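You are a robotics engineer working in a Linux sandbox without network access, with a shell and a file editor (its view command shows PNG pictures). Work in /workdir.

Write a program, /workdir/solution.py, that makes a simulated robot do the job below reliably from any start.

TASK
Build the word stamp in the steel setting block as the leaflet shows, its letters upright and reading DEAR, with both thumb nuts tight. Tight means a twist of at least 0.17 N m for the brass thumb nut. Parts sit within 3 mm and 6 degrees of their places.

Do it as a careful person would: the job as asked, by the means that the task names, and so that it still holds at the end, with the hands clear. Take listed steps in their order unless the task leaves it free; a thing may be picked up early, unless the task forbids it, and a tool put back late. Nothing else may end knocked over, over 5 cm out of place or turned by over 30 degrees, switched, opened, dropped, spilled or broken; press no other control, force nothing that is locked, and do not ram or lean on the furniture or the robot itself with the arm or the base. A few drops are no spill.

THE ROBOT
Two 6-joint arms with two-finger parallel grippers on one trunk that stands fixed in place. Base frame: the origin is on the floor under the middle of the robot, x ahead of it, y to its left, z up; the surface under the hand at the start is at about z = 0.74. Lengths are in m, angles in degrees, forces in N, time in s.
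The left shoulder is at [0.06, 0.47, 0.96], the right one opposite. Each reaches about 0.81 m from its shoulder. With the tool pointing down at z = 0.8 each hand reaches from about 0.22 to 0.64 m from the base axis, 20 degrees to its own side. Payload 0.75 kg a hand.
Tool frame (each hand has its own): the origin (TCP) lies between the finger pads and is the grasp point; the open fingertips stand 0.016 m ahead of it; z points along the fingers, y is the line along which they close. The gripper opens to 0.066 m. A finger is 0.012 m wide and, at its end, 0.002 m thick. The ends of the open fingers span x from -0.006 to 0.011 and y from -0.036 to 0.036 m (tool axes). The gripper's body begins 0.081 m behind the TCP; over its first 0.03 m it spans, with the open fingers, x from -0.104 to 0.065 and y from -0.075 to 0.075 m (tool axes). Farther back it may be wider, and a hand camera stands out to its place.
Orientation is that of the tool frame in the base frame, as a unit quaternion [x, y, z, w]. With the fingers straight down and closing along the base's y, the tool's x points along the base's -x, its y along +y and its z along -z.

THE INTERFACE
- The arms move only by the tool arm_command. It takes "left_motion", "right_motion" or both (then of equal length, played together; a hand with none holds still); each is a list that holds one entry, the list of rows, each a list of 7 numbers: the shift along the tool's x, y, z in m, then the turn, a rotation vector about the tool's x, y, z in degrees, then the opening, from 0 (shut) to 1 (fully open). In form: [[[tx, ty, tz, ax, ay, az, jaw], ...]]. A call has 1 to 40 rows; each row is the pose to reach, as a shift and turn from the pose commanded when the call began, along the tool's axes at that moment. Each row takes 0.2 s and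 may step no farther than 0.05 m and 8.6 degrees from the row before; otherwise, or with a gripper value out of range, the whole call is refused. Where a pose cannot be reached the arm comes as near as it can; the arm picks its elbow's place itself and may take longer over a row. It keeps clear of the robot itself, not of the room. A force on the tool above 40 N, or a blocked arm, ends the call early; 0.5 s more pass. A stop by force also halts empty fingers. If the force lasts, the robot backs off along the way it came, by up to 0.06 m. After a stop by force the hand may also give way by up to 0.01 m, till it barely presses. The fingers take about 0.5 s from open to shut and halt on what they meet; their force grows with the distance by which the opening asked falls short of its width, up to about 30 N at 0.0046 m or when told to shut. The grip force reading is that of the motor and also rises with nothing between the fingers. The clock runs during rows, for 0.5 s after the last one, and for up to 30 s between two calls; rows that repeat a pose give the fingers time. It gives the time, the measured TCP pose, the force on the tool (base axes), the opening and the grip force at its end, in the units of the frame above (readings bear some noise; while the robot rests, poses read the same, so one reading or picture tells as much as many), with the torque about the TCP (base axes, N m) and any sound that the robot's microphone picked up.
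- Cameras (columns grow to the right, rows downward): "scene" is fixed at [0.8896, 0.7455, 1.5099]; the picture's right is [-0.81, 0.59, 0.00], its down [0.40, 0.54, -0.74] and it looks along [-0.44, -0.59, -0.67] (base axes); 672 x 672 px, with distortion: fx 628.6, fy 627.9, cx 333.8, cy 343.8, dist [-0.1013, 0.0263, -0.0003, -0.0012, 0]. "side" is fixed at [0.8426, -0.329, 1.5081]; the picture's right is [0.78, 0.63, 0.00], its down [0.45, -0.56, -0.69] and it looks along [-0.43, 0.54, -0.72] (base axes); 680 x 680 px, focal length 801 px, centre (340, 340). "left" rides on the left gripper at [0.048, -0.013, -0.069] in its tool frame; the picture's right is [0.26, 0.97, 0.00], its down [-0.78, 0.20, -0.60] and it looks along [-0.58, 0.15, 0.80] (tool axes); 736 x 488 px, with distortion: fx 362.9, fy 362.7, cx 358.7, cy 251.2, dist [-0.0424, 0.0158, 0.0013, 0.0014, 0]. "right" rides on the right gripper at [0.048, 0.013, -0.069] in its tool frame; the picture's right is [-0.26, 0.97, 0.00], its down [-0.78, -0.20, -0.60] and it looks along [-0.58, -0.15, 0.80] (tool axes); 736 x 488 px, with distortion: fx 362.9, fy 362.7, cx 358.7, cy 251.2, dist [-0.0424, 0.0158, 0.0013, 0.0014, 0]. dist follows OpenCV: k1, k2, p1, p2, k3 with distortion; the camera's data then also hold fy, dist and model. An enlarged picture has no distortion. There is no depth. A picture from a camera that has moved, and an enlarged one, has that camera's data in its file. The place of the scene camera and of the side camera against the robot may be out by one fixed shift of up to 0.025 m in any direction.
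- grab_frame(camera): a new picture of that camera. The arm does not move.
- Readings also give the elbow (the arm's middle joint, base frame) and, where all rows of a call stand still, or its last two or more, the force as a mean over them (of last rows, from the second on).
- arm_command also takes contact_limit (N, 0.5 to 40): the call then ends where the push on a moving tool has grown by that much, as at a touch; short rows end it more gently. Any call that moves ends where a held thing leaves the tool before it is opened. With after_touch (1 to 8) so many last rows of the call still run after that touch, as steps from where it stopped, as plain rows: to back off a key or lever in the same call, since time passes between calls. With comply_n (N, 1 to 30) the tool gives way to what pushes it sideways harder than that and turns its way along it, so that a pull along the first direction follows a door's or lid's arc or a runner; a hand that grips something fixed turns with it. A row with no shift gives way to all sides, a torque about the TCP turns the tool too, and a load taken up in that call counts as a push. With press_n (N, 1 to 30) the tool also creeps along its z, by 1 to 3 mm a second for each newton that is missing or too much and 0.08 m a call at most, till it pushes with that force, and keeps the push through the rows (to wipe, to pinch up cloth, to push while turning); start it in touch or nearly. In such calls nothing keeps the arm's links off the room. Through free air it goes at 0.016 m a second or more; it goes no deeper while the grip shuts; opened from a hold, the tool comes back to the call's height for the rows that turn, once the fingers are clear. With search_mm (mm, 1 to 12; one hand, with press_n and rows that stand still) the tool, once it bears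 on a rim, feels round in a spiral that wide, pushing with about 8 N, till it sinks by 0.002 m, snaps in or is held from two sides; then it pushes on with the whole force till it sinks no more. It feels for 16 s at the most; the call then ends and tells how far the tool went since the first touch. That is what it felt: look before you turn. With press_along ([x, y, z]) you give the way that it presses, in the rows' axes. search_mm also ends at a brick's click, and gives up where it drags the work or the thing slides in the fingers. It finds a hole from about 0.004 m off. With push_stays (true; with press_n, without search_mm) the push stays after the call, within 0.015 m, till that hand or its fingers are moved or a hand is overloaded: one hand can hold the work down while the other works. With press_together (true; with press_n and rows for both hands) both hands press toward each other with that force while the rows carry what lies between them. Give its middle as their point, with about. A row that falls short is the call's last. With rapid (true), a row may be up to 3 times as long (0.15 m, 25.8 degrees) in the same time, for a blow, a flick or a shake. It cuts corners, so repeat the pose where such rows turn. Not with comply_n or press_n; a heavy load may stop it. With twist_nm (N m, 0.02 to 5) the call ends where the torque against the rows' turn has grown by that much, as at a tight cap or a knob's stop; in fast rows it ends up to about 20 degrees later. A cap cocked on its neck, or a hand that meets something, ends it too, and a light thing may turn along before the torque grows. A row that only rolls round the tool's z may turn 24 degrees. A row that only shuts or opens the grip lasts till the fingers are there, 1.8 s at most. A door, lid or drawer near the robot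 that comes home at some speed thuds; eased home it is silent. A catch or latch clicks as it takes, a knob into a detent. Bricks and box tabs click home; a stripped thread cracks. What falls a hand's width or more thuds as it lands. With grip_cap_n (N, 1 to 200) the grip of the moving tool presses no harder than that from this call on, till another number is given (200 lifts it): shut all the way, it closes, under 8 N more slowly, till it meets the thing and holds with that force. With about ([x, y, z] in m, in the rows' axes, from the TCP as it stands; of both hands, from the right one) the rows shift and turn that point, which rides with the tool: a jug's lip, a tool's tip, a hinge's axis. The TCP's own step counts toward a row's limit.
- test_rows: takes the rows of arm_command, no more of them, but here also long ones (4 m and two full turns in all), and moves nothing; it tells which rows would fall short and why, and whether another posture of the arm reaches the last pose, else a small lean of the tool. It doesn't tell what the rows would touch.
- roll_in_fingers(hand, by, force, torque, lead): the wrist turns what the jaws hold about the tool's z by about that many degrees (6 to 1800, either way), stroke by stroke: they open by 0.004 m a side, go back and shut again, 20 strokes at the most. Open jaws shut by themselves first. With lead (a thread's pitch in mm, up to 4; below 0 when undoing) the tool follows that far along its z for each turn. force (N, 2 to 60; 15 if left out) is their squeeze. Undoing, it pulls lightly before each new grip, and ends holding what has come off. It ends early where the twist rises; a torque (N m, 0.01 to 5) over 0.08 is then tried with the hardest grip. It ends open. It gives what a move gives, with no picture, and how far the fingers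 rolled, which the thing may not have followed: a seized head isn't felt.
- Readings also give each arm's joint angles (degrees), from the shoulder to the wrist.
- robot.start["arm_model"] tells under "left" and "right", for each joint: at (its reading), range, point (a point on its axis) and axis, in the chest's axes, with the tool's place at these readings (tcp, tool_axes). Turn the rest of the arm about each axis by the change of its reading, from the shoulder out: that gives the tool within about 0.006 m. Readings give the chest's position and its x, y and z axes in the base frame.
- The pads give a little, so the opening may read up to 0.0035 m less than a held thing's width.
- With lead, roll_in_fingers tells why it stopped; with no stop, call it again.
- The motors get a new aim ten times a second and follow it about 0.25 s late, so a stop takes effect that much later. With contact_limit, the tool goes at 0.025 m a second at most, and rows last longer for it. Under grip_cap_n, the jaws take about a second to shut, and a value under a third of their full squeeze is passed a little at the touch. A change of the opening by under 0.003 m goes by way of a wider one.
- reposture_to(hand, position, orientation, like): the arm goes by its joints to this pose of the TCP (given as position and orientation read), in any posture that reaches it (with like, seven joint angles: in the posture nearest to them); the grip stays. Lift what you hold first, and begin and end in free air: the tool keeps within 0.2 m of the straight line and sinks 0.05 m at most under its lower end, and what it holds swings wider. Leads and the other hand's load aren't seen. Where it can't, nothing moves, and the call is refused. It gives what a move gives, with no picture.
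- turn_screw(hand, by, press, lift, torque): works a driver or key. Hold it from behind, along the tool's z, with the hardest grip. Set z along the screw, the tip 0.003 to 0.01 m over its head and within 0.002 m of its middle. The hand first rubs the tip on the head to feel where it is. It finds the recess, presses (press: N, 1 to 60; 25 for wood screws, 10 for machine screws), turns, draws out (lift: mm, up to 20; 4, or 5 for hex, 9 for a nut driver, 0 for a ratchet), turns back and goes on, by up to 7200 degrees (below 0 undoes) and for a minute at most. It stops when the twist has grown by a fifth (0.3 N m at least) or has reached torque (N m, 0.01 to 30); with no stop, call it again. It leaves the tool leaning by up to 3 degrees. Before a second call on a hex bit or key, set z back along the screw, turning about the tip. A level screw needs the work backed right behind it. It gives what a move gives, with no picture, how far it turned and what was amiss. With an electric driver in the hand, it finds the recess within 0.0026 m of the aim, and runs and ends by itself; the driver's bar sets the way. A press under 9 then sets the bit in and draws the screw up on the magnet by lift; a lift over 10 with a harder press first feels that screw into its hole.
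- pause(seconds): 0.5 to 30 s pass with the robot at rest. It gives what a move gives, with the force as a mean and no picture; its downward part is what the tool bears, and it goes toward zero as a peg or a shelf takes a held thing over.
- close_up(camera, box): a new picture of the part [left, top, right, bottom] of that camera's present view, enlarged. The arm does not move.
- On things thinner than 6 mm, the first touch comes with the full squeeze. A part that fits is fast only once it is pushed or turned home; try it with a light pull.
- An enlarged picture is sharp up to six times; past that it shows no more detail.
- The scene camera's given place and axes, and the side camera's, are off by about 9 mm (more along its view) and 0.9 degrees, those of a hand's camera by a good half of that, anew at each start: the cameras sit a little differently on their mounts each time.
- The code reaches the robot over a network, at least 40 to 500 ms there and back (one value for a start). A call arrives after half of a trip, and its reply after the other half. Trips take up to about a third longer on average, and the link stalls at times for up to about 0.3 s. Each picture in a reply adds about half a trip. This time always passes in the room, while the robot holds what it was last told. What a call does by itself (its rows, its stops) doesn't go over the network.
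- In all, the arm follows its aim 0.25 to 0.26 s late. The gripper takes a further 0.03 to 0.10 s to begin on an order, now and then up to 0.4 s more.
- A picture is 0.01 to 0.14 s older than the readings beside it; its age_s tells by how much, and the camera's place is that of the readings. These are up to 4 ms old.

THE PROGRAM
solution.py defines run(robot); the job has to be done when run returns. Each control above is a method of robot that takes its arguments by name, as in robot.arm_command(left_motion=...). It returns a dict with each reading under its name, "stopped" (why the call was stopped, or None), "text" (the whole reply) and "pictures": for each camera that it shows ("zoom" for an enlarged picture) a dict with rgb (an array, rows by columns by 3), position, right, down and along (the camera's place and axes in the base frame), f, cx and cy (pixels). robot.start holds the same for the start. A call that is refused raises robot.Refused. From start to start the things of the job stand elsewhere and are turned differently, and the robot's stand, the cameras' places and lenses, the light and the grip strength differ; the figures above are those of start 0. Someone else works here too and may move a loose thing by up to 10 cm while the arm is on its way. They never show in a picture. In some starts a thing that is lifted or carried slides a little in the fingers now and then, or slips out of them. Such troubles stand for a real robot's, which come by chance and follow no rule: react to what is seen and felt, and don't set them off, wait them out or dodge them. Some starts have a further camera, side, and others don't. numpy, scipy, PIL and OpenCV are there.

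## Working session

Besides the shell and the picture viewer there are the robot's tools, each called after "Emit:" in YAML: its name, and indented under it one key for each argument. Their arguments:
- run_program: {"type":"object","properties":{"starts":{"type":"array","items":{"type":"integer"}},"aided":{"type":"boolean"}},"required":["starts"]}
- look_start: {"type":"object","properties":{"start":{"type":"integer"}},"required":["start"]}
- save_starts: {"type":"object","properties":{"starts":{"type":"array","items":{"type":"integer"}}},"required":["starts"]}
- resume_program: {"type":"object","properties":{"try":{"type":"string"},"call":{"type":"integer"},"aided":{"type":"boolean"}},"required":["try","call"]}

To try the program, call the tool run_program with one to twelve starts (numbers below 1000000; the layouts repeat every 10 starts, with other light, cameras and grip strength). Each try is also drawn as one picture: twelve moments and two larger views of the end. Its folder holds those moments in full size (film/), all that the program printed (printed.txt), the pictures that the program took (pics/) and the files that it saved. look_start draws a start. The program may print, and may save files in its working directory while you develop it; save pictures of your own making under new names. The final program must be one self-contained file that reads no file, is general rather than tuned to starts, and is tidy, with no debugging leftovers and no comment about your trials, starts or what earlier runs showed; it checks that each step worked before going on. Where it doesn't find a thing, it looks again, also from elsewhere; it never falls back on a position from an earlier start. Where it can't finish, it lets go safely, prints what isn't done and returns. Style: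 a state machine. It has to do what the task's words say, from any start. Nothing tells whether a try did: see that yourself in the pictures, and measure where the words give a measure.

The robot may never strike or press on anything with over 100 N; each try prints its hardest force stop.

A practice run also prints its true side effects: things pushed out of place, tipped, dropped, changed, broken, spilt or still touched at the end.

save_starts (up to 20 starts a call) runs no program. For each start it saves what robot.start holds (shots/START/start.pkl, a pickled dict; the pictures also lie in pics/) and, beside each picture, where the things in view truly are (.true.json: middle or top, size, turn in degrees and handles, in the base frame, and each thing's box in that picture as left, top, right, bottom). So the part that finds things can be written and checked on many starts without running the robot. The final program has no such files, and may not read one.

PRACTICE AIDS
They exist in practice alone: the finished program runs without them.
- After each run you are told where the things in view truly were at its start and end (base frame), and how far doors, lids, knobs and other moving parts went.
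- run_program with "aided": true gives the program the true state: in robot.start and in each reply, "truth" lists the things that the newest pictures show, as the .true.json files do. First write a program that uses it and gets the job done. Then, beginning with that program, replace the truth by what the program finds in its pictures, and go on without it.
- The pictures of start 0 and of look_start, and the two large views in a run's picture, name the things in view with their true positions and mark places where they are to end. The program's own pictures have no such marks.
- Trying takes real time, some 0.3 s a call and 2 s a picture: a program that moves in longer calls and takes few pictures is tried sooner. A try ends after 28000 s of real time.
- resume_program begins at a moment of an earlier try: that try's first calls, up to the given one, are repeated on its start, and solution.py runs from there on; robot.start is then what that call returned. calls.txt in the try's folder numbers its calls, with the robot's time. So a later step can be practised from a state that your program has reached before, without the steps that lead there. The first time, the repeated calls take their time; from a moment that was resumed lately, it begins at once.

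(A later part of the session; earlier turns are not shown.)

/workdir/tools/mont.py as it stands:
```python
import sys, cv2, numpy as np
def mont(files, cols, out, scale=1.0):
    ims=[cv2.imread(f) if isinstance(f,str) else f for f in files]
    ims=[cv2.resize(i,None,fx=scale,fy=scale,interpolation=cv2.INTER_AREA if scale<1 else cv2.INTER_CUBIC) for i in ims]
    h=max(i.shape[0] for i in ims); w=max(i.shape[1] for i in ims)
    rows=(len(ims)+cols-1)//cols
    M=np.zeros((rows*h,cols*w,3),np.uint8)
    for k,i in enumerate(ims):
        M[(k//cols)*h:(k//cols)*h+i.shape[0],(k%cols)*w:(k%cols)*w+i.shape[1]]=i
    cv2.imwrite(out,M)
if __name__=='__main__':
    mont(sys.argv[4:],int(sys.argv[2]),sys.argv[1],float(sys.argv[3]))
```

```bash
cd /workdir && cat src/i_skills.py
```

```text
# ---------------------------------------------------------------- skills

PARKING = {'left': hanging((0.27, 0.36, 1.1), -15), 'right': hanging((0.28, -0.34, 1.07), 15)}
HUBS = {'left': (0.35, 0.08), 'right': (0.35, -0.1)}
TOUCH = 7.0
LIGHT_GRIP, SNUG, TIGHT = 10.0, 0.115, 0.28
SPARE_GAP = 1.5 * MM
STANDING = spread((6, 6, 0.1), (0.1, 0.1, 5))
ON_STUD = spread((0.3, 0.3, 0.5), 0.7)
IN_FINGERS, IN_SEAT, ASKEW = spread(2, 5), spread(1.5, 3), spread(5, 10)


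def raised(place, height):
    return shift(z=height) @ place


class Hands:
    """What the arms do with the parts, guided by the hand cameras."""

    def __init__(self, robot, parts):
        self.parts, self.arms = parts, {side: Arm(robot, side) for side in SIDES}
        self.eyes = Eyes(parts, {side: arm.mount for side, arm in self.arms.items()})
        self.gauged, self.parked, self.lost = set(), set(), {}

    @property
    def belief(self):
        for side, arm in self.arms.items():
            if self.eyes.belief.joints.get(side) is not arm.q:
                self.eyes.belief.arm_at(side, arm.q)
        return self.eyes.belief

    def held(self, side):
        return next((part for part in self.parts if self.belief.support.get(part) == side), None)

    def room(self, but=()):
        return Room(self.belief, self.parts, list(but) + [self.held(side) for side in SIDES])

    def lose(self, part):
        """Notes that a part has to be sought near where it was. One that carries others keeps its last pose."""
        self.lost[part] = self.belief.place(part)[:3, 3]
        if len(self.eyes.riders(part)) == 1:
            self.belief.forget(part)

    # ---- going about

    def path(self, side, tools, start=None):
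        path = [self.arms[side].q if start is None else start]
        for tool in tools:
            path += line(SIDES[side], path[-1], self.belief.readings_for(side, tool))
        return path[1:]

    @staticmethod
    def check(side, stopped):
        if stopped:
            raise Trouble(f'the {side} arm was stopped: {stopped}')

    def go(self, side, *tools, free=True):
        self.check(side, self.arms[side].follow(self.path(side, tools), free))

    def travel(self, side, goal):
        """Takes the hand up, over and down to goal, as low as the things on the way allow."""
        for other in SIDES:
            if other != side:
                self.park(other)
        self.parked.discard(side)
        self.check(side, self.arms[side].follow(self.route(side, goal)))

    def route(self, side, goal):
        arm, room, part, start = self.arms[side], self.room(), self.held(side), self.belief.place(side)
        load = apply(self.belief.between(side, part)[0], part.look.corners) if part else np.zeros((0, 3))
        lowest = np.vstack([load, (0, 0, FINGERTIP * MM)])
        floor = CLUTTER_Z + max(-(lowest @ tool[2, :3]).min() for tool in (start, goal))
        for height in floor + np.array([0, 0.025, 0.05, 0.09, 0.15, 0.27]):
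            up, over = (raised(tool, max(0.0, height - tool[2, 3])) for tool in (start, goal))
            hub = [pose(tool[:3, :3], (*HUBS[side], tool[2, 3])) for tool in (up, over)]
            for stops in ([over], hub + [over]):
                rise = self.path(side, [up])
                across = self.path(side, stops, rise[-1])
                if room.passes(side, across, max(arm.opening, arm.jaw), load):
                    return rise + across + self.path(side, [goal], across[-1])
        raise Trouble(f'there is no free way for the {side} hand')

    def park(self, side):
        if side not in self.parked:
            self.check(side, self.arms[side].follow(self.route(side, PARKING[side])))
            self.parked.add(side)

    def rise(self):
        """Takes both hands straight up, over everything, and then to their parking places."""
        for arm in self.arms.values():
            arm.anchor(joints_for(arm.sign, raised(arm.tool, max(0.0, 1.07 - arm.tool[2, 3]))))
        for side in sorted(SIDES, key=lambda side: -abs(self.arms[side].tool[1, 3])):
            self.arms[side].anchor(joints_for(SIDES[side], PARKING[side]))
            self.parked.add(side)

    def withdraw(self, side):
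        """Lifts a hand clear of its work; it opens fully unless it holds a part."""
        arm = self.arms[side]
        self.go(side, raised(self.belief.place(side), 0.05))
        if not self.held(side):
            arm.grip(FULL_OPENING)
        if not arm.anchored:
            arm.anchor(arm.q)

    def back_off(self, side):
        """Takes a hand out of whatever it was doing; it keeps only a part that it still holds."""
        arm = self.arms[side]
        if self.held(side) and arm.opening < 12 * MM:
            self.lose(self.held(side))
        if not self.held(side):
            arm.grip(arm.opening + 2 * PICK_GAP)
        self.withdraw(side)

    # ---- looking

    def look(self, side):
        arm = self.arms[side]
        picture = arm.picture()
        self.eyes.show(side, picture, arm.q, arm.opening)
        if not self.held(side) and side not in self.gauged and self.eyes.gauge_fingers():
            self.gauged.add(side)

    def track(self, part, least=0.3):
        """Updates a part from the last picture, seeking it farther off if it stood on the table."""
        support = self.belief.support[part]
        if support != TABLE:
            return self.eyes.track(part, IN_FINGERS if support in SIDES else IN_SEAT, least)
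        return (self.eyes.track(part, STANDING, least)
                or self.eyes.find(part, around(self.belief.place(part)[:, 3], 0.12)))

    def confirm_all(self, but=()):
        """Sharpens the belief on the resting parts, and follows up loose ones that don't show where they should."""
        for part in self.parts[:-1]:
            if part not in but and self.belief.knows(part) and self.belief.support[part] not in SIDES:
                if not self.eyes.confirm(part) and self.belief.support[part] == TABLE and self.eyes.in_view(part):
                    self.track(part)

    def sight_anew(self, side, part, least=0.3):
        """Looks at a part and what it rests on; tells whether it still is about where it was believed to be."""
        before, stack = self.belief.place(part), self.belief.stack(part)
        self.look(side)
        if self.held(side):
            self.track(self.held(side))
        self.confirm_all(but=stack)
        if not any([self.track(each, least) for each in stack]):
            self.lose(stack[0])
            raise Trouble(f'the {stack[0]} is not where it was')
        moved = step_of(inv(before) @ self.belief.place(part))
        return np.linalg.norm(moved[:3]) < 0.012 and np.degrees(np.linalg.norm(moved[3:])) < 12

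    # ---- fine moves

    def offset(self, key, goal):
        """The shift and turn, in base axes, that take a hand or what it holds to goal."""
        now = self.belief.place(key)
        return goal[:3, 3] - now[:3, 3], rotvec(goal @ inv(now))

    def tool_for(self, side, key, goal):
        """The tool pose that brings key, the hand or what it holds, to goal."""
        return goal @ self.belief.between(key, side)[0]

    def centre(self, side, key, goal, tolerance):
        """Trims the wrist till key will pass through goal when the shoulder alone lowers the arm."""
        arm = self.arms[side]
        for _ in range(4):
            way, twist = self.offset(key, goal)
            rates = jacobian(arm.sign, arm.q)
            rates[:3] += np.cross(rates[3:].T, self.belief.between(side, key)[0][:3, 3] @ arm.tool[:3, :3].T).T
            change = np.linalg.solve(rates[[0, 1, 2, 5]][:, [1, 3, 4, 5]], np.r_[way, twist[2]])[1:]
            miss = np.linalg.norm(rates[:2, 3:] @ change)
            if (miss < tolerance and abs(np.degrees(change[2])) < 0.45) or way[2] > -2 * MM:
                return
            self.check(side, arm.trim(np.clip(np.degrees(change), -4, 4)))

    def lower(self, side, key, goal, straight_from, beyond=0.0):
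        """Lowers key to goal, or beyond it, till it meets something; tells how far over goal it ends."""
        for _ in range(30):
            height = -self.offset(key, goal)[0][2]
            if height + beyond < 0.8 * MM or self.arms[side].push > TOUCH:
                break
            straight = height < straight_from
            self.check(side, self.arms[side].sink(min(height + beyond, (3.0 if straight else 1.8) * MM), straight))
        return height

    # ---- pick and place

    def reach(self, move):
        """Brings the open fingers round the part; False if it has moved so that a new plan is needed."""
        part, side, hold, arm = move.part, move.side, move.hold, self.arms[move.side]
        self.travel(side, raised(self.belief.place(part) @ hold.tool, 0.06))
        if not self.sight_anew(side, part):
            return False
        self.eyes.map_table()
        arm.jaw = min(hold.width + 2 * PICK_GAP, FULL_OPENING)
        self.go(side, *(raised(self.belief.place(part) @ hold.tool, height) for height in (0.045, 0.02)))
        if not self.sight_anew(side, part):
            self.withdraw(side)
            return False
        goal = self.belief.place(part) @ hold.tool
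        self.go(side, raised(goal, 0.006))
        self.centre(side, side, goal, 0.9 * MM)
        self.lower(side, side, goal, 0)
        if np.abs(self.offset(side, goal)[0]).max() > 4.5 * MM:
            raise Trouble(f'the fingers do not get down to the {part}')
        return True

    def pinch(self, move):
        arm = self.arms[move.side]
        arm.grip(0)
        if not -4.5 * MM < arm.opening - move.hold.width < 2 * MM:
            raise Trouble(f'the fingers closed to {arm.opening / MM:.1f} mm on the {move.part}')

    def grasp(self, move):
        """Closes the fingers on the part, which from then on goes with the hand."""
        try:
            self.pinch(move)
        except Trouble:
            self.lose(move.part)
            raise
        slid = step_of(self.belief.between(move.side, move.part)[0] @ move.hold.tool) * (1, 0, 1, 0, 1, 0)
        place = pose_of(slid) @ inv(move.hold.tool)
        carry = adjoint(inv(place))
        self.belief.seat(move.part, move.side, place, carry @ spread((0.8, 0.4, 0.8), (1, 1, 0.8)) @ carry.T)

    def check_held(self, move):
        if self.arms[move.side].opening < move.hold.width - 6 * MM:
            self.lose(move.part)
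            raise Trouble(f'the {move.part} has left the fingers')

    def goal(self, move):
        return self.belief.place(move.support) @ move.place

    def height(self, move):
        """How far the part is over its goal."""
        return -self.offset(move.part, self.goal(move))[0][2]

    def over_goal(self, move, height):
        """The tool pose at which the held part is this high over its goal."""
        return self.tool_for(move.side, move.part, raised(self.goal(move), height))

    def let_go(self, move):
        self.arms[move.side].grip(move.hold.width + 2 * LEAVE_GAP)
        self.withdraw(move.side)

    def release(self, move, cov):
        """Leaves the part on its support, where it settles level."""
        place = self.belief.between(move.support, move.part)[0]
        level = pose(turn('z', yaw_of(place))[:3, :3], (*place[:2, 3], move.place[2, 3]))
        self.belief.seat(move.part, move.support, level, cov)
        self.let_go(move)

    def set_down(self, move):
        """Stands the held part on its spot of the table; False if that has been taken meanwhile."""
        self.travel(move.side, self.over_goal(move, 0.04))
        self.check_held(move)
        self.look(move.side)
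        self.confirm_all()
        self.track(move.part)
        if self.room().gap(apply(self.goal(move), move.part.look.corners)) < 8 * MM:
            return False
        self.go(move.side, self.over_goal(move, 0.004))
        self.lower(move.side, move.part, self.goal(move), np.inf, beyond=4 * MM)
        self.check_held(move)
        self.release(move, spread((2, 2, 0.1), (0.1, 0.1, 3)))
        return True

    def vantage(self, move):
        """A tool pose near the goal from which the held part hides least of what it goes into."""
        over, room, arm = self.over_goal(move, move.part.mouth + 0.027), self.room(), self.arms[move.side]
        load = apply(self.belief.between(move.side, move.part)[0], move.part.look.corners)
        options = [(0.5, over)]
        for x, y in itertools.product((0, -0.03, 0.03, 0.06), (0, -0.03, 0.03, -0.055, 0.055)):
            way = over[:3, :2] @ (x, y)
            tool = shift(*way[:2]) @ over
            if room.arm_cost(move.side, tool) < 3 and (x == y == 0 or room.passes(
                    move.side, [self.belief.readings_for(move.side, tool)], arm.opening, load)):
                options.append((self.eyes.doubt(move.support, move.side, tool) + 0.002 * np.hypot(x, y), tool))
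        return cheapest(options)[0][1]

    def sight_fit(self, move):
        """Looks at the held part and at the little that shows of its seat."""
        self.check_held(move)
        self.look(move.side)
        self.track(move.part) or self.eyes.track(move.part, ASKEW)
        for other in self.eyes.riders(self.belief.stack(move.support)[0]):
            self.eyes.confirm(other, least=0.04)

    def insert(self, move, depth, seeks):
        """Lowers the held part into its seat; tells whether it got to within depth of it."""
        part, side = move.part, move.side
        self.go(side, self.over_goal(move, part.mouth + 0.024), self.over_goal(move, part.mouth + 0.009))
        self.sight_fit(move)
        self.centre(side, part, raised(self.goal(move), part.mouth), 0.7 * MM)
        self.lower(side, part, self.goal(move), part.mouth - 2 * MM, beyond=3 * MM)
        for _ in range(seeks):
            if self.height(move) > depth:
                self.arms[side].seek(-self.belief.place(side)[2, :3])
        self.check_held(move)
        if self.height(move) > depth:
            self.sight_fit(move)
        return self.height(move) < depth

    def draw(self, move, way):
        """Pulls the block along way by the frame in its pocket. The soft arm has to aim well ahead."""
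        side, block = move.side, move.support
        self.pinch(move)
        start, lead = self.belief.place(side), -1 * MM * UP
        for _ in range(24):
            gone = self.belief.place(side)[:3, 3] - start[:3, 3]
            left = (way - gone) * (1, 1, 0)
            if left @ unit(way) < 2 * MM or np.linalg.norm(lead - gone) > 0.045:
                break
            lead = lead + unit(left) * min(np.linalg.norm(left), 6 * MM)
            lead[2] += 1 * MM if self.arms[side].push > TOUCH else -np.clip(gone[2], 0, 2 * MM)
            self.go(side, shift(*lead) @ start, free=False)
        self.belief.nudge(block, shift(*gone[:2]) @ self.belief.place(block), spread((2, 2, 0), (0, 0, 3)))
        self.go(side, self.belief.place(side), free=False)
        self.let_go(move)

    # ---- screwing

    def sector(self, move):
        return self.room([move.part]).sector(move.side, self.goal(move), move.hold)

    def astray(self, move):
        """How far (mm) the nut lies from its place between the fingers, along the tool's axes."""
        return (self.belief.between(move.side, move.part)[0] - inv(move.hold.tool))[:3, 3] / MM

    def roll(self, move, height, angle, span=165):
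        """Rolls the hand round the stud as for a nut at this height, span at a time, till angle or a stop."""
        arm, nut = self.arms[move.side], raised(self.goal(move), height)
        for stop in np.linspace(arm.aim[5], angle, int(abs(angle - arm.aim[5]) / span) + 2)[1:]:
            angles = np.linspace(arm.aim[5], stop, int(abs(stop - arm.aim[5]) / 22) + 2)
            tools = rolled(self.belief, move.side, nut, move.hold, angles)
            self.check(move.side, arm.roll([self.belief.readings_for(move.side, tool) for tool in tools]))
            if np.linalg.norm(self.astray(move)[:2]) > 8:
                raise Trouble(f'the hand was pushed off the {move.part}')
            if arm.twist() > SNUG:
                return

    def stroke(self, move, angle, push=0.0):
        """Turns the nut on with a light grip; it goes down its thread as far as the plate lets it."""
        arm, height = self.arms[move.side], self.height(move)
        arm.grip(0, LIGHT_GRIP)
        before = arm.q[5]
        self.roll(move, height - push, angle, 165 if height > SPARE_GAP else 60)
        turns = abs(arm.q[5] - before) / 360
        lower = min(turns * THREAD_PITCH * MM, height)
        self.belief.nudge(move.part, raised(self.belief.place(move.part), -lower), spread((0, 0, 0.3 * turns), 0))

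    def wind_back(self, move, first, last):
        """Opens the fingers a little and brings them round the nut to where a stroke begins."""
        arm = self.arms[move.side]
        arm.grip(move.hold.width + 2 * STROKE_GAP)
        for _ in range(4):
            self.roll(move, self.height(move) + 0.5 * MM, first)
            arm.note_sag()
            self.look(move.side)
            self.confirm_all()
            x, y, z = self.astray(move)
            if -1.8 < x < 3 and abs(y) < 2.5 and -3 < z < 2.8:
                return
            self.roll(move, self.height(move) + 0.5 * MM, first + np.clip(last - first, -80, 80))
        raise Trouble(f'the fingers do not come to rest round the {move.part}')

    def start_thread(self, move):
        """Turns the held nut on the end of its thread, so that it takes, and lets go."""
        self.belief.seat(move.part, move.support, raised(move.place, THREAD_LENGTH * MM), ON_STUD)
        self.stroke(move, self.sector(move)[1], push=2 * MM)
        self.ease_off(move)

    def run_down(self, move, sector, gap):
        """Spins the nut down, to this gap over the plate or till the fingers slip on it."""
        arm, (first, last) = self.arms[move.side], sector
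        for _ in range(int(360 * (THREAD_LENGTH / THREAD_PITCH + 3) / (abs(last - first) + 10)) + 1):
            left = 360 * (self.height(move) - gap) / (THREAD_PITCH * MM)
            if left < 90:
                return
            self.wind_back(move, first, last)
            self.stroke(move, first + np.clip(last - first, -left, left))
            if arm.twist() > SNUG:
                return
        raise Trouble(f'the {move.part} does not come down')

    def tighten(self, move, sector):
        """Turns the nut on in small steps with the full grip, till it takes the twist of a tight one."""
        arm, (first, last) = self.arms[move.side], sector
        for _ in range(3):
            self.wind_back(move, first, last)
            self.pinch(move)
            for angle in np.arange(first, last, -2 * arm.sign)[1:]:
                self.roll(move, 0, angle)
                if arm.twist() > TIGHT and arm.torque > 0.8 * TIGHT:
                    return arm.torque
        raise Trouble(f'the {move.part} does not get tight')

    def ease_off(self, move):
        """Takes the twist out of the wrist and lets go of the nut."""
        self.roll(move, self.height(move), self.arms[move.side].q[5])
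        self.let_go(move)
```

```bash
cd /workdir && cat src/j_job.py && cat tools/devlog.py
```

```text
# ---------------------------------------------------------------- the job

VIEWS = [('left', (0.28, 0.19, 1.04), -15), ('left', (0.27, 0.05, 1.02), -15), ('left', (0.29, -0.05, 0.98), -15),
         ('left', (0.36, 0.1, 1.0), 60), ('right', (0.27, -0.08, 1.0), 15), ('right', (0.36, -0.03, 0.98), -50),
         ('right', (0.33, -0.16, 0.95), 15), ('left', (0.33, 0.02, 0.95), 0), ('left', (0.31, 0.17, 0.95), 0)]
SEATED = spread((0.8, 0.8, 0.7), (1.5, 1.5, 2))
MOST_TRIES, MOST_TROUBLES = 14, 25


class State(enum.Enum):
    RISE, SURVEY, CHOOSE, PICK, SET_DOWN, INSERT, VERIFY, DRAW, SCREW, INSPECT, RECOVER, RETREAT, END = range(13)


class Work(enum.Enum):
    PLACE, RUN_DOWN, SNUG, TIGHTEN = 'put in place', 'run down', 'made snug', 'tightened'


class Job:
    """The state machine. Each state is the method of its name, which returns the next state."""

    def __init__(self, robot):
        self.parts = make_parts()
        self.block, self.frame, self.handle, *self.letters, first, second, self.leaflet = self.parts
        self.nuts = [first, second]
        self.hands = Hands(robot, self.parts)
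        self.eyes = self.hands.eyes
        # One nut alone would lever the plate up, so both go down before either is tightened.
        self.steps = [(part, Work.PLACE) for part in [self.frame] + self.letters + [self.handle]] + [
            (first, Work.PLACE), (first, Work.RUN_DOWN), (second, Work.PLACE), (second, Work.SNUG),
            (first, Work.TIGHTEN), (second, Work.TIGHTEN)]
        self.move = self.way = self.reading = None
        self.tries = self.troubles = self.draws = 0

    @property
    def belief(self):
        return self.hands.belief

    def run(self, state=State.RISE):
        while state is not State.END:
            try:
                state = getattr(self, state.name.lower())()
            except Trouble as trouble:
                print(f'{state.name.lower()}: {trouble}')
                self.troubles += 1
                if state is State.RETREAT:
                    state = State.END
                else:
                    state = State.RECOVER if self.troubles < MOST_TROUBLES else State.RETREAT
        for part, work in self.steps:
            print(f'Not done: the {part} is not {work.value}.')

    def step_done(self):
        part, work = self.steps.pop(0)
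        self.tries = 0
        print(f'The {part} is {work.value}.')

    def rise(self):
        self.hands.rise()
        return State.SURVEY

    # ---- finding the parts

    def missing(self):
        return [part for part in [self.leaflet] + self.parts[:-1]
                if part in self.hands.lost or part not in self.belief.support]

    def views(self):
        """Tool poses to look from: first round the places where parts were lost, then over the whole table."""
        sides = sorted(SIDES, key=lambda side: side in self.hands.parked)
        for part, at in list(self.hands.lost.items()):
            for yaw in (0, 70, -70, 140, -140):
                tool = hanging((*at[:2], 0.93), yaw) @ shift(0.11)
                side = next((side for side in sides if self.hands.room().arm_cost(side, tool) < 3), None)
                if side and part in self.hands.lost:
                    yield side, tool
        for side, at, yaw in VIEWS:
            yield side, hanging(at, yaw)

    def search(self, part):
        """Seeks a part in the last picture; one that was lost may also have come to rest in its seat or on the block."""
        if part is self.leaflet:
            return self.eyes.find(part, ((0.25, 0.55), (0.3, 0.8)), 8)
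        if self.move and self.move.part is part and self.move.support != TABLE and self.belief.knows(self.move.support):
            if self.eyes.find_at(part, self.move.support, self.move.place, ASKEW):
                return True
        if self.eyes.find(part, ZONE):
            return True
        if part not in self.hands.lost or part is self.block:
            return False
        near = around(self.belief.place(self.block)[:, 3], 0.1)
        return any(self.eyes.find(part, near, 3, height, PERCHED) for height in (0.013, 0.024, 0.038))

    def survey(self):
        least = 0 if self.eyes.bare.any() else 2
        for count, (side, tool) in enumerate(self.views()):
            if count >= least and not self.missing():
                break
            self.hands.travel(side, tool)
            self.hands.look(side)
            self.hands.confirm_all(but=self.missing())
            for part in self.missing():
                if self.search(part):
                    self.hands.lost.pop(part, None)
            self.eyes.map_table()
        return State.CHOOSE

    # ---- choosing the next move

    def seats(self, part):
        """What a part goes on, and its places there."""
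        if part is self.frame:
            return self.block, [shift(z=POCKET_FLOOR * MM) @ turn('z', yaw) for yaw in (0, 180)]
        if part is self.handle:
            return self.frame, [shift(z=PLATE_SEAT * MM) @ turn('z', yaw) for yaw in (0, 180)]
        if part in self.letters:
            slot = self.letters.index(part)
            if slot == 0:
                self.reading = turn('z', 180 * (self.belief.place(self.frame)[1, 0] > 0))
            return self.frame, [self.reading @ shift((slot - 1.5) * PITCH * MM, 0, LETTER_SEAT * MM)]
        taken = [self.end_of(nut) for nut in self.nuts if (nut, Work.PLACE) not in self.steps]
        return self.frame, [shift(end * STUD_X * MM, 0, NUT_SEAT * MM) @ turn('z', yaw)
                            for end in (-1, 1) if end not in taken for yaw in range(0, 360, 45)]

    def end_of(self, nut):
        return np.sign(self.belief.between(self.frame, nut)[0][0, 3])

    def picks(self, room, part):
        if self.belief.support[part] in SIDES:
            return [(0.0, self.move.side, self.move.hold)]
        return holds_on(room, part)

    def draw_needed(self):
        """Plans to draw the block nearer, by its frame, if a stud is too far off for a hand to turn its nut."""
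        room = self.hands.room(self.eyes.riders(self.block))
        if self.draws > 2 or overreach(room, self.belief.place(self.block)) < 4 * MM:
            return False
        self.way = plan_draw(self.eyes, room, self.block)
        if self.way is None:
            return False
        room, seat = self.hands.room([self.frame]), self.belief.between(self.block, self.frame)[0]
        picks = [(cost + hold.cost, side, hold) for cost, side, hold in holds_on(room, self.frame)]
        _, side, hold = cheapest_at(room, cheapest(picks), shift(*self.way) @ self.belief.place(self.frame), LEAVE_GAP)
        self.move = Move(self.frame, side, hold, self.block, seat)
        return hold is not None

    def choose(self):
        if not self.steps:
            return State.INSPECT
        part, work = self.steps[0]
        self.tries += 1
        if self.tries > MOST_TRIES:
            return State.RETREAT
        absent = [each for each in self.missing() if each in (part, self.block, self.leaflet)]
        if absent:
            self.tries += 4
            raise Trouble(f'not found: {absent}')
        if work is Work.PLACE and self.belief.support[part] in self.parts and self.sits(part):
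            self.step_done()
            return State.CHOOSE
        if part is not self.frame and self.belief.support[part] not in SIDES and self.draw_needed():
            return State.DRAW
        room = self.hands.room(self.eyes.riders(part))
        if work is Work.PLACE:
            move = plan_move(room, part, self.picks(room, part), *self.seats(part), free_spots(self.eyes, room, part))
        else:
            move = plan_screwing(room, part, self.frame, shift(self.end_of(part) * STUD_X * MM, 0, NUT_SEAT * MM))
        if move is None:
            raise Trouble(f'there is no way to get at the {part}')
        self.move = move
        if work is not Work.PLACE:
            return State.SCREW
        return self.carry() if self.belief.support[part] in SIDES else State.PICK

    # ---- handling

    def carry(self):
        return State.SET_DOWN if self.move.support == TABLE else State.INSERT

    def pick(self):
        if not self.hands.reach(self.move):
            return State.CHOOSE
        self.hands.grasp(self.move)
        return self.carry()

    def set_down(self):
        self.hands.set_down(self.move)
        return State.CHOOSE

    def insert(self):
        move, hands = self.move, self.hands
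        hands.travel(move.side, hands.vantage(move))
        hands.check_held(move)
        if not hands.sight_anew(move.side, move.support, least=0.15):
            return State.CHOOSE
        hands.travel(move.side, hands.over_goal(move, move.part.mouth + 0.025))
        depth = (THREAD_LENGTH * (move.part in self.nuts) + 3) * MM
        # Feeling round with a long part that is half in would drag the block, so those are aimed anew first.
        seeks = (0, 0, 0, 2) if move.part in (self.frame, self.handle) else (2, 2, 2)
        if not any(hands.insert(move, depth, count) for count in seeks):
            self.tries += 2
            raise Trouble(f'the {move.part} does not go in')
        if move.part in self.nuts:
            hands.start_thread(move)
        else:
            hands.release(move, SEATED)
        return State.VERIFY

    def sits(self, part):
        """Whether a part is believed to be in one of its seats."""
        if part in self.nuts:
            x, y, z = self.belief.between(self.frame, part)[0][:3, 3] / MM
            return np.hypot(abs(x) - STUD_X, y) < 2.5 and -2 < z - NUT_SEAT < THREAD_LENGTH + 2.5
        support, seats = self.seats(part)
        offs = [step_of(inv(seat) @ self.belief.between(support, part)[0]) for seat in seats]
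        return any(np.abs(off[:3]).max() < 2.4 * MM and np.degrees(np.abs(off[3:]).max()) < 4.5 for off in offs)

    def verify(self):
        part, side = self.move.part, self.move.side
        self.hands.look(side)
        for below in self.belief.stack(part)[:-1]:
            self.hands.track(below)
        if not (self.hands.track(part) or self.eyes.track(part, ASKEW)):
            self.hands.lose(part)
            raise Trouble(f'the {part} is not where it was left')
        return State.CHOOSE

    def draw(self):
        if self.hands.reach(self.move):
            self.draws += 1
            self.hands.draw(self.move, self.way)
            self.hands.sight_anew(self.move.side, self.frame)
            if not self.sits(self.frame):
                self.steps.insert(0, (self.frame, Work.PLACE))
        return State.CHOOSE

    def screw(self):
        move, hands, work = self.move, self.hands, self.steps[0][1]
        self.belief.seat(move.part, self.frame, raised(move.place, hands.height(move)), ON_STUD)
        if not hands.reach(move):
            return State.CHOOSE
        sector = hands.sector(move)
        hands.run_down(move, sector, SPARE_GAP if work is Work.RUN_DOWN else -np.inf)
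        if work is Work.TIGHTEN:
            print(f'The {move.part} takes a twist of {hands.tighten(move, sector):.2f} N m.')
        hands.ease_off(move)
        self.step_done()
        return State.CHOOSE

    # ---- ending

    def inspect(self):
        self.hands.sight_anew(self.move.side, self.move.part)
        self.steps = [(part, Work.PLACE) for part in [self.frame, self.handle] + self.nuts if not self.sits(part)]
        return State.RETREAT

    def recover(self):
        for side in SIDES:
            if side not in self.hands.parked:
                self.hands.back_off(side)
        return State.SURVEY

    def retreat(self):
        for side in SIDES:
            part = self.hands.held(side)
            if part:
                room, table = self.hands.room(), self.belief.place(TABLE)
                for spot in free_spots(self.eyes, room, part):
                    if room.cost(side, spot, self.move.hold, LEAVE_GAP) < np.inf and self.hands.set_down(
                            Move(part, side, self.move.hold, TABLE, inv(table) @ spot)):
                        break
            self.hands.park(side)
        return State.END


def run(robot):
    Job(robot).run()
# ---- dev logging (appended at build time only)
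import sys,pickle,time,traceback,os
np.set_printoptions(precision=2,suppress=True,linewidth=200)
_LOG=open('log.txt','w'); _N=[0]; _J=[None]
def log(*a): print(*a,file=_LOG,flush=True)
def S6(T): return step_of(T)*[1e3,1e3,1e3,57.296,57.296,57.296]
def draw(pic,items,others=(),img=None):
    im=np.ascontiguousarray(pic.rgb[:,:,::-1].astype(np.uint8)) if img is None else img
    for shape,place in items:
        e=Edges(pic,shape,place,others,3,piece_px=9)
        if not e.count: continue
        g,w=e.match(np.zeros(e.count),1.0)
        for p,ww in zip(e.origin,w):
            cv2.circle(im,tuple(int(round(v*16)) for v in p),14,(0,255,0) if ww>0.15 else (255,0,255),-1,cv2.LINE_AA,4)
    return im
def overlay(eyes):
    B=eyes.belief; im=draw(eyes.picture,[(eyes.fingers,B.between(eyes.camera,eyes.side)[0])])
    for p in eyes.parts:
        if B.knows(p): im=draw(eyes.picture,[(p.look.shape,B.between(eyes.camera,p)[0])],eyes.screens(B,[p]),im)
    return im
_pend=[None]
def _flush():
    if _pend[0]:
        eyes,name=_pend[0]; _pend[0]=None
        im=overlay(eyes); cv2.putText(im,name,(5,20),0,.6,(0,255,255),2); cv2.imwrite(name+'.jpg',im)
def _wrap(cls,name,after=None,before=None):
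    f=getattr(cls,name)
    def g(self,*a,**k):
        if before: before(self,*a,**k)
        r=f(self,*a,**k)
        if after: after(self,r,*a,**k)
        return r
    setattr(cls,name,g)
def _call(self,r,control,**k):
    _N[0]+=1
    if control not in('grab_frame','close_up'):
        log('   #%d t%.0f %s %s xyz'%(_N[0],r['clock'],self.side[0],control[:4]),self.tool[:3,3]*1e3,'F',np.array(r.get(self.side+'_mean force',r[self.side+'_ft_force'])),'w %.1f'%(self.opening*1e3),'g %.0f'%r[self.side+'_gripper_force'],r['stopped'] or '', *[l for l in r['text'].split('\n') if 'sound' in l or 'heard' in l])
    if control=='roll_in_fingers': log(r['text'])
_wrap(Arm,'call',_call,lambda s,c,**k:_flush())
_wrap(Arm,'picture',lambda s,r,*a:_N.__setitem__(0,_N[0]+1),lambda s,*a:_flush())
_L={}
_wrap(Sight,'__init__',lambda s,r,*a:_L.__setitem__('s',s))
_wrap(Belief,'learn',lambda s,r,*a:_L.__setitem__('chi',r))
def _look(self,r,side):
    _pend[0]=(self.eyes,'v%03d'%_N[0]); log('  look v%03d'%_N[0],side)
    B=self.eyes.belief; P=self.parts; ix=lambda k:P.index(k) if k in P else k
    pickle.dump(dict(x=B.x,cov=B.cov,support={ix(k):ix(v) for k,v in B.support.items()},base={ix(k):v for k,v in B.base.items()},joints=B.joints,side=side,opening=self.arms[side].opening,bare=np.packbits(self.eyes.bare),truth=self.arms[side].reply.get('truth')),open('v%03d.pkl'%_N[0],'wb'))
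_wrap(Hands,'look',_look)
def _rel(self,part):
    B=self.belief
    if not B.knows(part): return ''
    return '%s %s'%(B.support[part],S6(B.between(B.support[part],part)[0]))
_sight=Eyes.sight
def _s(self,belief,part,slack,pinned=False,least=.3):
    r=_sight(self,belief,part,slack,pinned,least); s=_L['s']
    if not pinned and s.count and (slack.any() or (not r and s.share>least)): log('     sight',part,'ok' if r else 'NO','%.2f/%.2f'%(s.score,s.share),'moved',S6(inv(belief.between(self.camera,part)[0])@s.place))
    return r
Eyes.sight=_s
_wrap(Eyes,'track',lambda s,r,p,*a,**k:r and log('      ->',p,'on',_rel(s,p),'chi %.0f'%_L['chi']))
_wrap(Eyes,'agrees',lambda s,r,p,*a:r or log('      surprise',p,'%.0f'%_L['chi']))
def _roll(s,r,move,*a):
    arm=s.arms[move.side]; log('      roll q5 %.0f twist %.3f T %.3f h %.1f'%(arm.q[5],arm.twist(),arm.torque,s.height(move)*1e3),'astray',s.astray(move))
_wrap(Hands,'roll',_roll)
_wrap(Hands,'wind_back',lambda s,r,move,*a:log('      wound h %.2f'%(s.height(move)*1e3),'handle',_rel(s,s.parts[2]),'block',S6(s.belief.place(s.parts[0]))[[0,1,5]]))
_wrap(Hands,'sector',lambda s,r,*a:log('      sector',np.array(r)))
_wrap(Hands,'draw',None,lambda s,m,way:log('      draw',way*1e3))
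_wrap(Hands,'insert',lambda s,r,m,*a:log('      inserted',r,'%.1f'%(s.height(m)*1e3)))
_wrap(Job,'sits',lambda s,r,p:log('      sits',p,r,_rel(s,p)))
_wrap(Arm,'trim',None,lambda s,c:log('      trim',c))
_wrap(Eyes,'find',lambda s,r,p,*a,**k:log('     find',p,r,*(['%.2f/%.2f'%(_L['s'].score,_L['s'].share),_rel(s,p)] if r else [])))
_wrap(Eyes,'gauge_fingers',lambda s,r:log('     gauge',r))
_OFF=['']
_wrap(Hands,'offset',lambda s,r,key,goal:log('      off',key,r[0]*1e3,np.degrees(r[1])) if sys._getframe(2).f_code.co_name in('lower','centre') else None)
def _mv(m): return 'None' if m is None or m.hold is None else '%s %s hold %s -> %s %s'%(m.part,m.side,np.r_[m.hold.tool[:3,3]*1e3,yaw_of(m.hold.tool@turn('y',180)),angle_between(m.hold.tool[:3,2],-UP)],m.support,S6(m.place))
def _dump(job,state):
    B=job.eyes.belief; P=job.parts; ix=lambda k:P.index(k) if k in P else k; m=job.move
    plain=lambda o:{k:v for k,v in vars(o).items() if isinstance(v,(int,float,str,set,np.ndarray,np.floating))}
    pickle.dump(dict(x=B.x,cov=B.cov,support={ix(k):ix(v) for k,v in B.support.items()},base={ix(k):v for k,v in B.base.items()},joints=B.joints,bare=np.packbits(job.eyes.bare),
        arms={s:plain(a) for s,a in job.hands.arms.items()},hands=plain(job.hands),lost={ix(k):v for k,v in job.hands.lost.items()},steps=[(ix(p),w.name) for p,w in job.steps],job=plain(job),state=state,
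        move=m and (ix(m.part),m.side,m.part.holds.index(m.hold) if m.hold in m.part.holds else 0,ix(m.support),m.place)),open('s%03d_%s.pkl'%(_N[0],state),'wb'))
class _Start:
    """robot whose start holds what a fresh Arm needs"""
    def __init__(s,robot,run):
        import json
        s._r=robot; s.start=dict(robot.start); s.start['pictures']={}
        for side in SIDES:
            d=json.load(open(run+'/pics/000_%s.json'%side)) if os.path.exists(run+'/pics/000_%s.json'%side) else json.load(open('/workdir/start0/pics/000_%s.json'%side)); d['rgb']=np.zeros((8,8,3)); s.start['pictures'][side]=d
    def __getattr__(s,k): return getattr(s._r,k)
def load_job(robot,run,name):
    run='/workdir/runs/'+run; d=pickle.load(open(run+'/'+name+'.pkl','rb')); job=Job(_Start(robot,run)); P=job.parts; ix=lambda k:P[k] if isinstance(k,int) else k
    B=job.eyes.belief; B.x,B.cov,B.joints=d['x'],d['cov'],d['joints']; _N[0]=int(name[1:4])
    B.support={ix(k):ix(v) for k,v in d['support'].items()}; B.base={ix(k):v for k,v in d['base'].items()}
    job.eyes.bare=np.unpackbits(d['bare'])[:job.eyes.bare.size].reshape(job.eyes.bare.shape)>0
    for s,a in job.hands.arms.items():
        a.mount=B.base[s,'mount']
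        if 'arms' in d: vars(a).update({k:v for k,v in d['arms'][s].items() if k not in('q','tool')})
    if 'arms' in d:
        vars(job.hands).update(d['hands']); m=d['move']
        if 'steps' in d: job.steps=[(P[i],Work[w]) for i,w in d['steps']]; vars(job).update(d['job']); job.hands.lost={P[k]:v for k,v in d['lost'].items()}
        else: job.steps=job.steps[len(d['done']):]
        if m:
            if isinstance(m[2],int): h=P[m[0]].holds[m[2]]
            else: h=Hold((0,0,0),0,0,0,0); vars(h).update(m[2])
            job.move=Move(P[m[0]],m[1],h,ix(m[3]),m[4])
        job.hands.look(m[1] if m else 'left')
    return job,d
for _st in State:
    if hasattr(Job,_st.name.lower()):
        _wrap(Job,_st.name.lower(),(lambda s,r:log('  move',_mv(s.move))) if _st.name=='CHOOSE' else None,(lambda n:lambda s:(log('==',n,s.move.part if s.move else '','at',_N[0],'cpu %.0f'%time.process_time()),_dump(s,n)))(_st.name))
_ti=Trouble.__init__
def _t(self,*a): log('!! TROUBLE',*a); _ti(self,*a)
Trouble.__init__=_t
_print=print
def print(*a,**k):
    _print(*a,**k)
    if 'file' not in k: log('>>',*a)
_run=run
def run(robot):
    try: _run(robot)
    finally: _flush()
```

```bash
cd /workdir; cat tools/dev.py; cat tools/ed.py; cat tools/brief.py; ls exp runs | head -120
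```

```text
import sys,json,pickle,glob,time,os
sys.path.insert(0,'/workdir/tools')
from mont import mont
for f in sorted(glob.glob('/workdir/src/[a-z]_*.py')): exec(compile(open(f).read(),f,'exec'))
np.set_printoptions(precision=2,suppress=True,linewidth=170)
def loadpic(base):
    d=json.load(open(base+'.json')); d['rgb']=cv2.imread(base+'.png')[:,:,::-1]; return Picture(d)
def loadpk(f):
    d=pickle.load(open(f,'rb')); return Picture(d['pic']),d['r']
def truepose(x,y,yaw,z=0.74): return shift(x,y,z)@turn('z',yaw)
def draw(pic,items,scale=1,others=(),img=None):
    im=cv2.resize(pic.rgb[:,:,::-1].astype(np.uint8),None,fx=scale,fy=scale,interpolation=cv2.INTER_CUBIC) if img is None else img
    im=np.ascontiguousarray(im)
    for shape,place in items:
        e=Edges(pic,shape,place,others,3,piece_px=7)
        if not e.count: continue
        g,w=e.match(np.zeros(e.count),1.0)
        for p,ww in zip(e.origin,w):
            cv2.circle(im,tuple(int(round(v*16)) for v in (p+.5)*scale-.5),16,(0,255,0) if ww>0.15 else (255,0,255),-1,cv2.LINE_AA,4)
    return im
def overlay(eyes,scale=1):
    B=eyes.belief; im=draw(eyes.picture,[(eyes.fingers,B.between(eyes.camera,eyes.side)[0])],scale)
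    for p in eyes.parts:
        if B.knows(p): im=draw(eyes.picture,[(p.look.shape,B.between(eyes.camera,p)[0])],scale,eyes.screens(B,[p]),im)
    return im
def P6(v): return pose_of(np.r_[np.array(v[:3])*MM,np.radians(v[3:6])])
def S6(T): return step_of(T)*[1e3,1e3,1e3,57.296,57.296,57.296]
def toolof(r,side): return pose(Rotation.from_quat(r[side+'_orientation']).as_matrix(),r[side+'_position'])
NAMES={'steel setting block':0,'letter frame':1,'red stamp handle':2,'letter block':3,'brass thumb nut':7,'stamp leaflet':9}
def layout(s):
    """true poses of the parts of a layout, in make_parts order"""
    best={}
    for st in (s%10,s%10+10):
        for f in sorted(glob.glob(f'/workdir/shots/{st}/pics/*.true.json')):
            T=json.load(open(f))['things']
            for n,i in NAMES.items():
                L=[truepose(*t['centre'][:2],t['yaw']) for t in T if t['name']==n]
                if len(L)>len(best.get(i,[])): best[i]=L
    return [t for i in sorted(best) for t in best[i]]
def errors(eyes,truth):
    out=[]
    for i,p in enumerate(eyes.parts):
        if not eyes.belief.knows(p): out.append('--'); continue
        if i>=len(truth): out.append('(%.3f,%.3f,%.0f)'%(*eyes.belief.place(p)[:2,3],yaw_of(eyes.belief.place(p)))); continue
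        T=eyes.belief.place(p); c=[truth[7],truth[8]] if i in(7,8) else [truth[i]]
        t=min(c,key=lambda t:np.linalg.norm((t-T)[:3,3])); d=(T-t)[:3,3]*1e3
        out.append('%.1f,%.1f,%.0f'%(d[0],d[1],wrap(yaw_of(T)-yaw_of(t),p.look.period)))
    return ' | '.join(out)
PARTS=make_parts()
def restore(run,n):
    """Eyes as they were just after look n of a run (before tracking)"""
    d=pickle.load(open(f'{run}/v{n:03d}.pkl','rb')); ix=lambda k:PARTS[k] if isinstance(k,int) else k
    E=Eyes(PARTS,{}); B=E.belief; B.x,B.cov,B.joints=d['x'],d['cov'],d['joints']
    B.support={ix(k):ix(v) for k,v in d['support'].items()}; B.base={ix(k):v for k,v in d['base'].items()}
    f=sorted((x for x in glob.glob(f'{run}/pics/*.json') if '/000_' not in x and 'true' not in x),key=lambda x:int(os.path.basename(x).split('_')[0]))[looks(run).index(n)]
    E.show(d['side'],loadpic(f[:-5]),B.joints[d['side']],d['opening']); E.bare=np.unpackbits(d['bare'])[:E.bare.size].reshape(E.bare.shape)>0
    E.truth=d['truth']; return E
def looks(run): return sorted(int(os.path.basename(f)[1:-4]) for f in glob.glob(run+'/v*.pkl'))
def sub(f,a,b):
    f='/workdir/src/'+f if '/' not in f else f
    s=open(f).read(); assert s.count(a)==1,(f,s.count(a),a); open(f,'w').write(s.replace(a,b))
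def cut(f,a,b,new):
    """replace from the start of a to the start of b"""
    f='/workdir/src/'+f if '/' not in f else f
    s=open(f).read(); i=s.index(a); j=s.index(b,i) if b else len(s); open(f,'w').write(s[:i]+new+s[j:])
"""brief.py run [from] [to]: condensed log"""
import sys,re
L=open(sys.argv[1]+'/log.txt').read().split('\n'); a=int(sys.argv[2]) if len(sys.argv)>2 else 0; b=int(sys.argv[3]) if len(sys.argv)>3 else 10**9
n=0; last=''; out=[]
def sq(s): return re.sub(r'\s+',' ',s).replace('[ ','[').replace(' ]',']').strip()
for l in L:
    m=re.match(r'\s+#(\d+) t(\d+) (\w) (\w+) xyz (\[.*?\]) F (\[.*?\]) w (\S+) g (\S+) ?(.*)',l)
    if m: n=int(m[1])
    if not a<=n<=b: continue
    if m:
        F=[float(v) for v in m[6][1:-1].split()]
        out.append('#%s%s F%.0f w%s %s'%(m[1],m[3],F[2],m[7],m[9][:70]))
    elif l.strip().startswith('off '):
        v=[float(x) for x in re.findall(r'-?\d+\.\d*',l)]
        t=' (%.1f %.1f %.1f|%.1f)'%(v[0],v[1],v[2],v[5])
        if out and not out[-1].endswith(t): out[-1]+=t
    elif 'trim' in l: out[-1]+=' T'
    elif 'centred' in l: out[-1]+=' C'+sq(l)[7:]
    else: out.append('\n'+sq(l)+'\n' if l.startswith('==') or '!!' in l else '\n'+sq(l))
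print(re.sub(r'\n\s*;?\s*\n','\n','; '.join(out)).replace('; \n','\n'))
exp:
base.py
c1.py
c1a.py
c1b.py
c1c.py
dims.py
err.py
err2.py
err3.py
fing.py
fing2.py
glyph.py
glyph2.py
leaf.py
m1.py
m1a.py
m1b.py
m2.py
m3.py
m3a.py
m3b.py
m4.py
m4a.py
m5.py
m5a.py
m6.py
m6a.py
m7.py
m7a.py
t_bare.py
t_cal.py
t_find.py
t_frame.py
t_leaf.py
t_lim.py
t_plan.py
t_plan2.py
t_plan3.py
t_rect.py
t_replay.py
t_survey.py
t_zoom.py
tt12.pkl
tt2.pkl
tt22.pkl
x_back.py
x_ins.py
x_meas.py
x_roll.py
x_roll2.py
x_roll3.py
x_scr.py
x_shift.py
x_trunk.py

runs:
002_start16
003_start1
004_start11
005_start11
005_start21
006_start6
007_start12
007_start2
007_start22
008_start12
009_start13
010_start20
010_start23
010_start24
010_start25
010_start27
010_start28
010_start29
011_start24
011_start29
012_start24
012_start29
013_start34
013_start39
014_start49
015_start49
016_start48
016_start49
016_start59
016_start69
017_start49
018_start34
018_start49
019_start49
020_start30
020_start39
021_start30
021_start39
022_start30
023_start30
024_start30
024_start39
025_start39
026_start39
027_start39
027_start45
028_start30
029_start30
030_start30
031_start30
032_start30
033_start100
033_start101
033_start102
033_start103
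033_start104
033_start105
033_start106
033_start107
033_start108
033_start109
034_start100
035_start100
```

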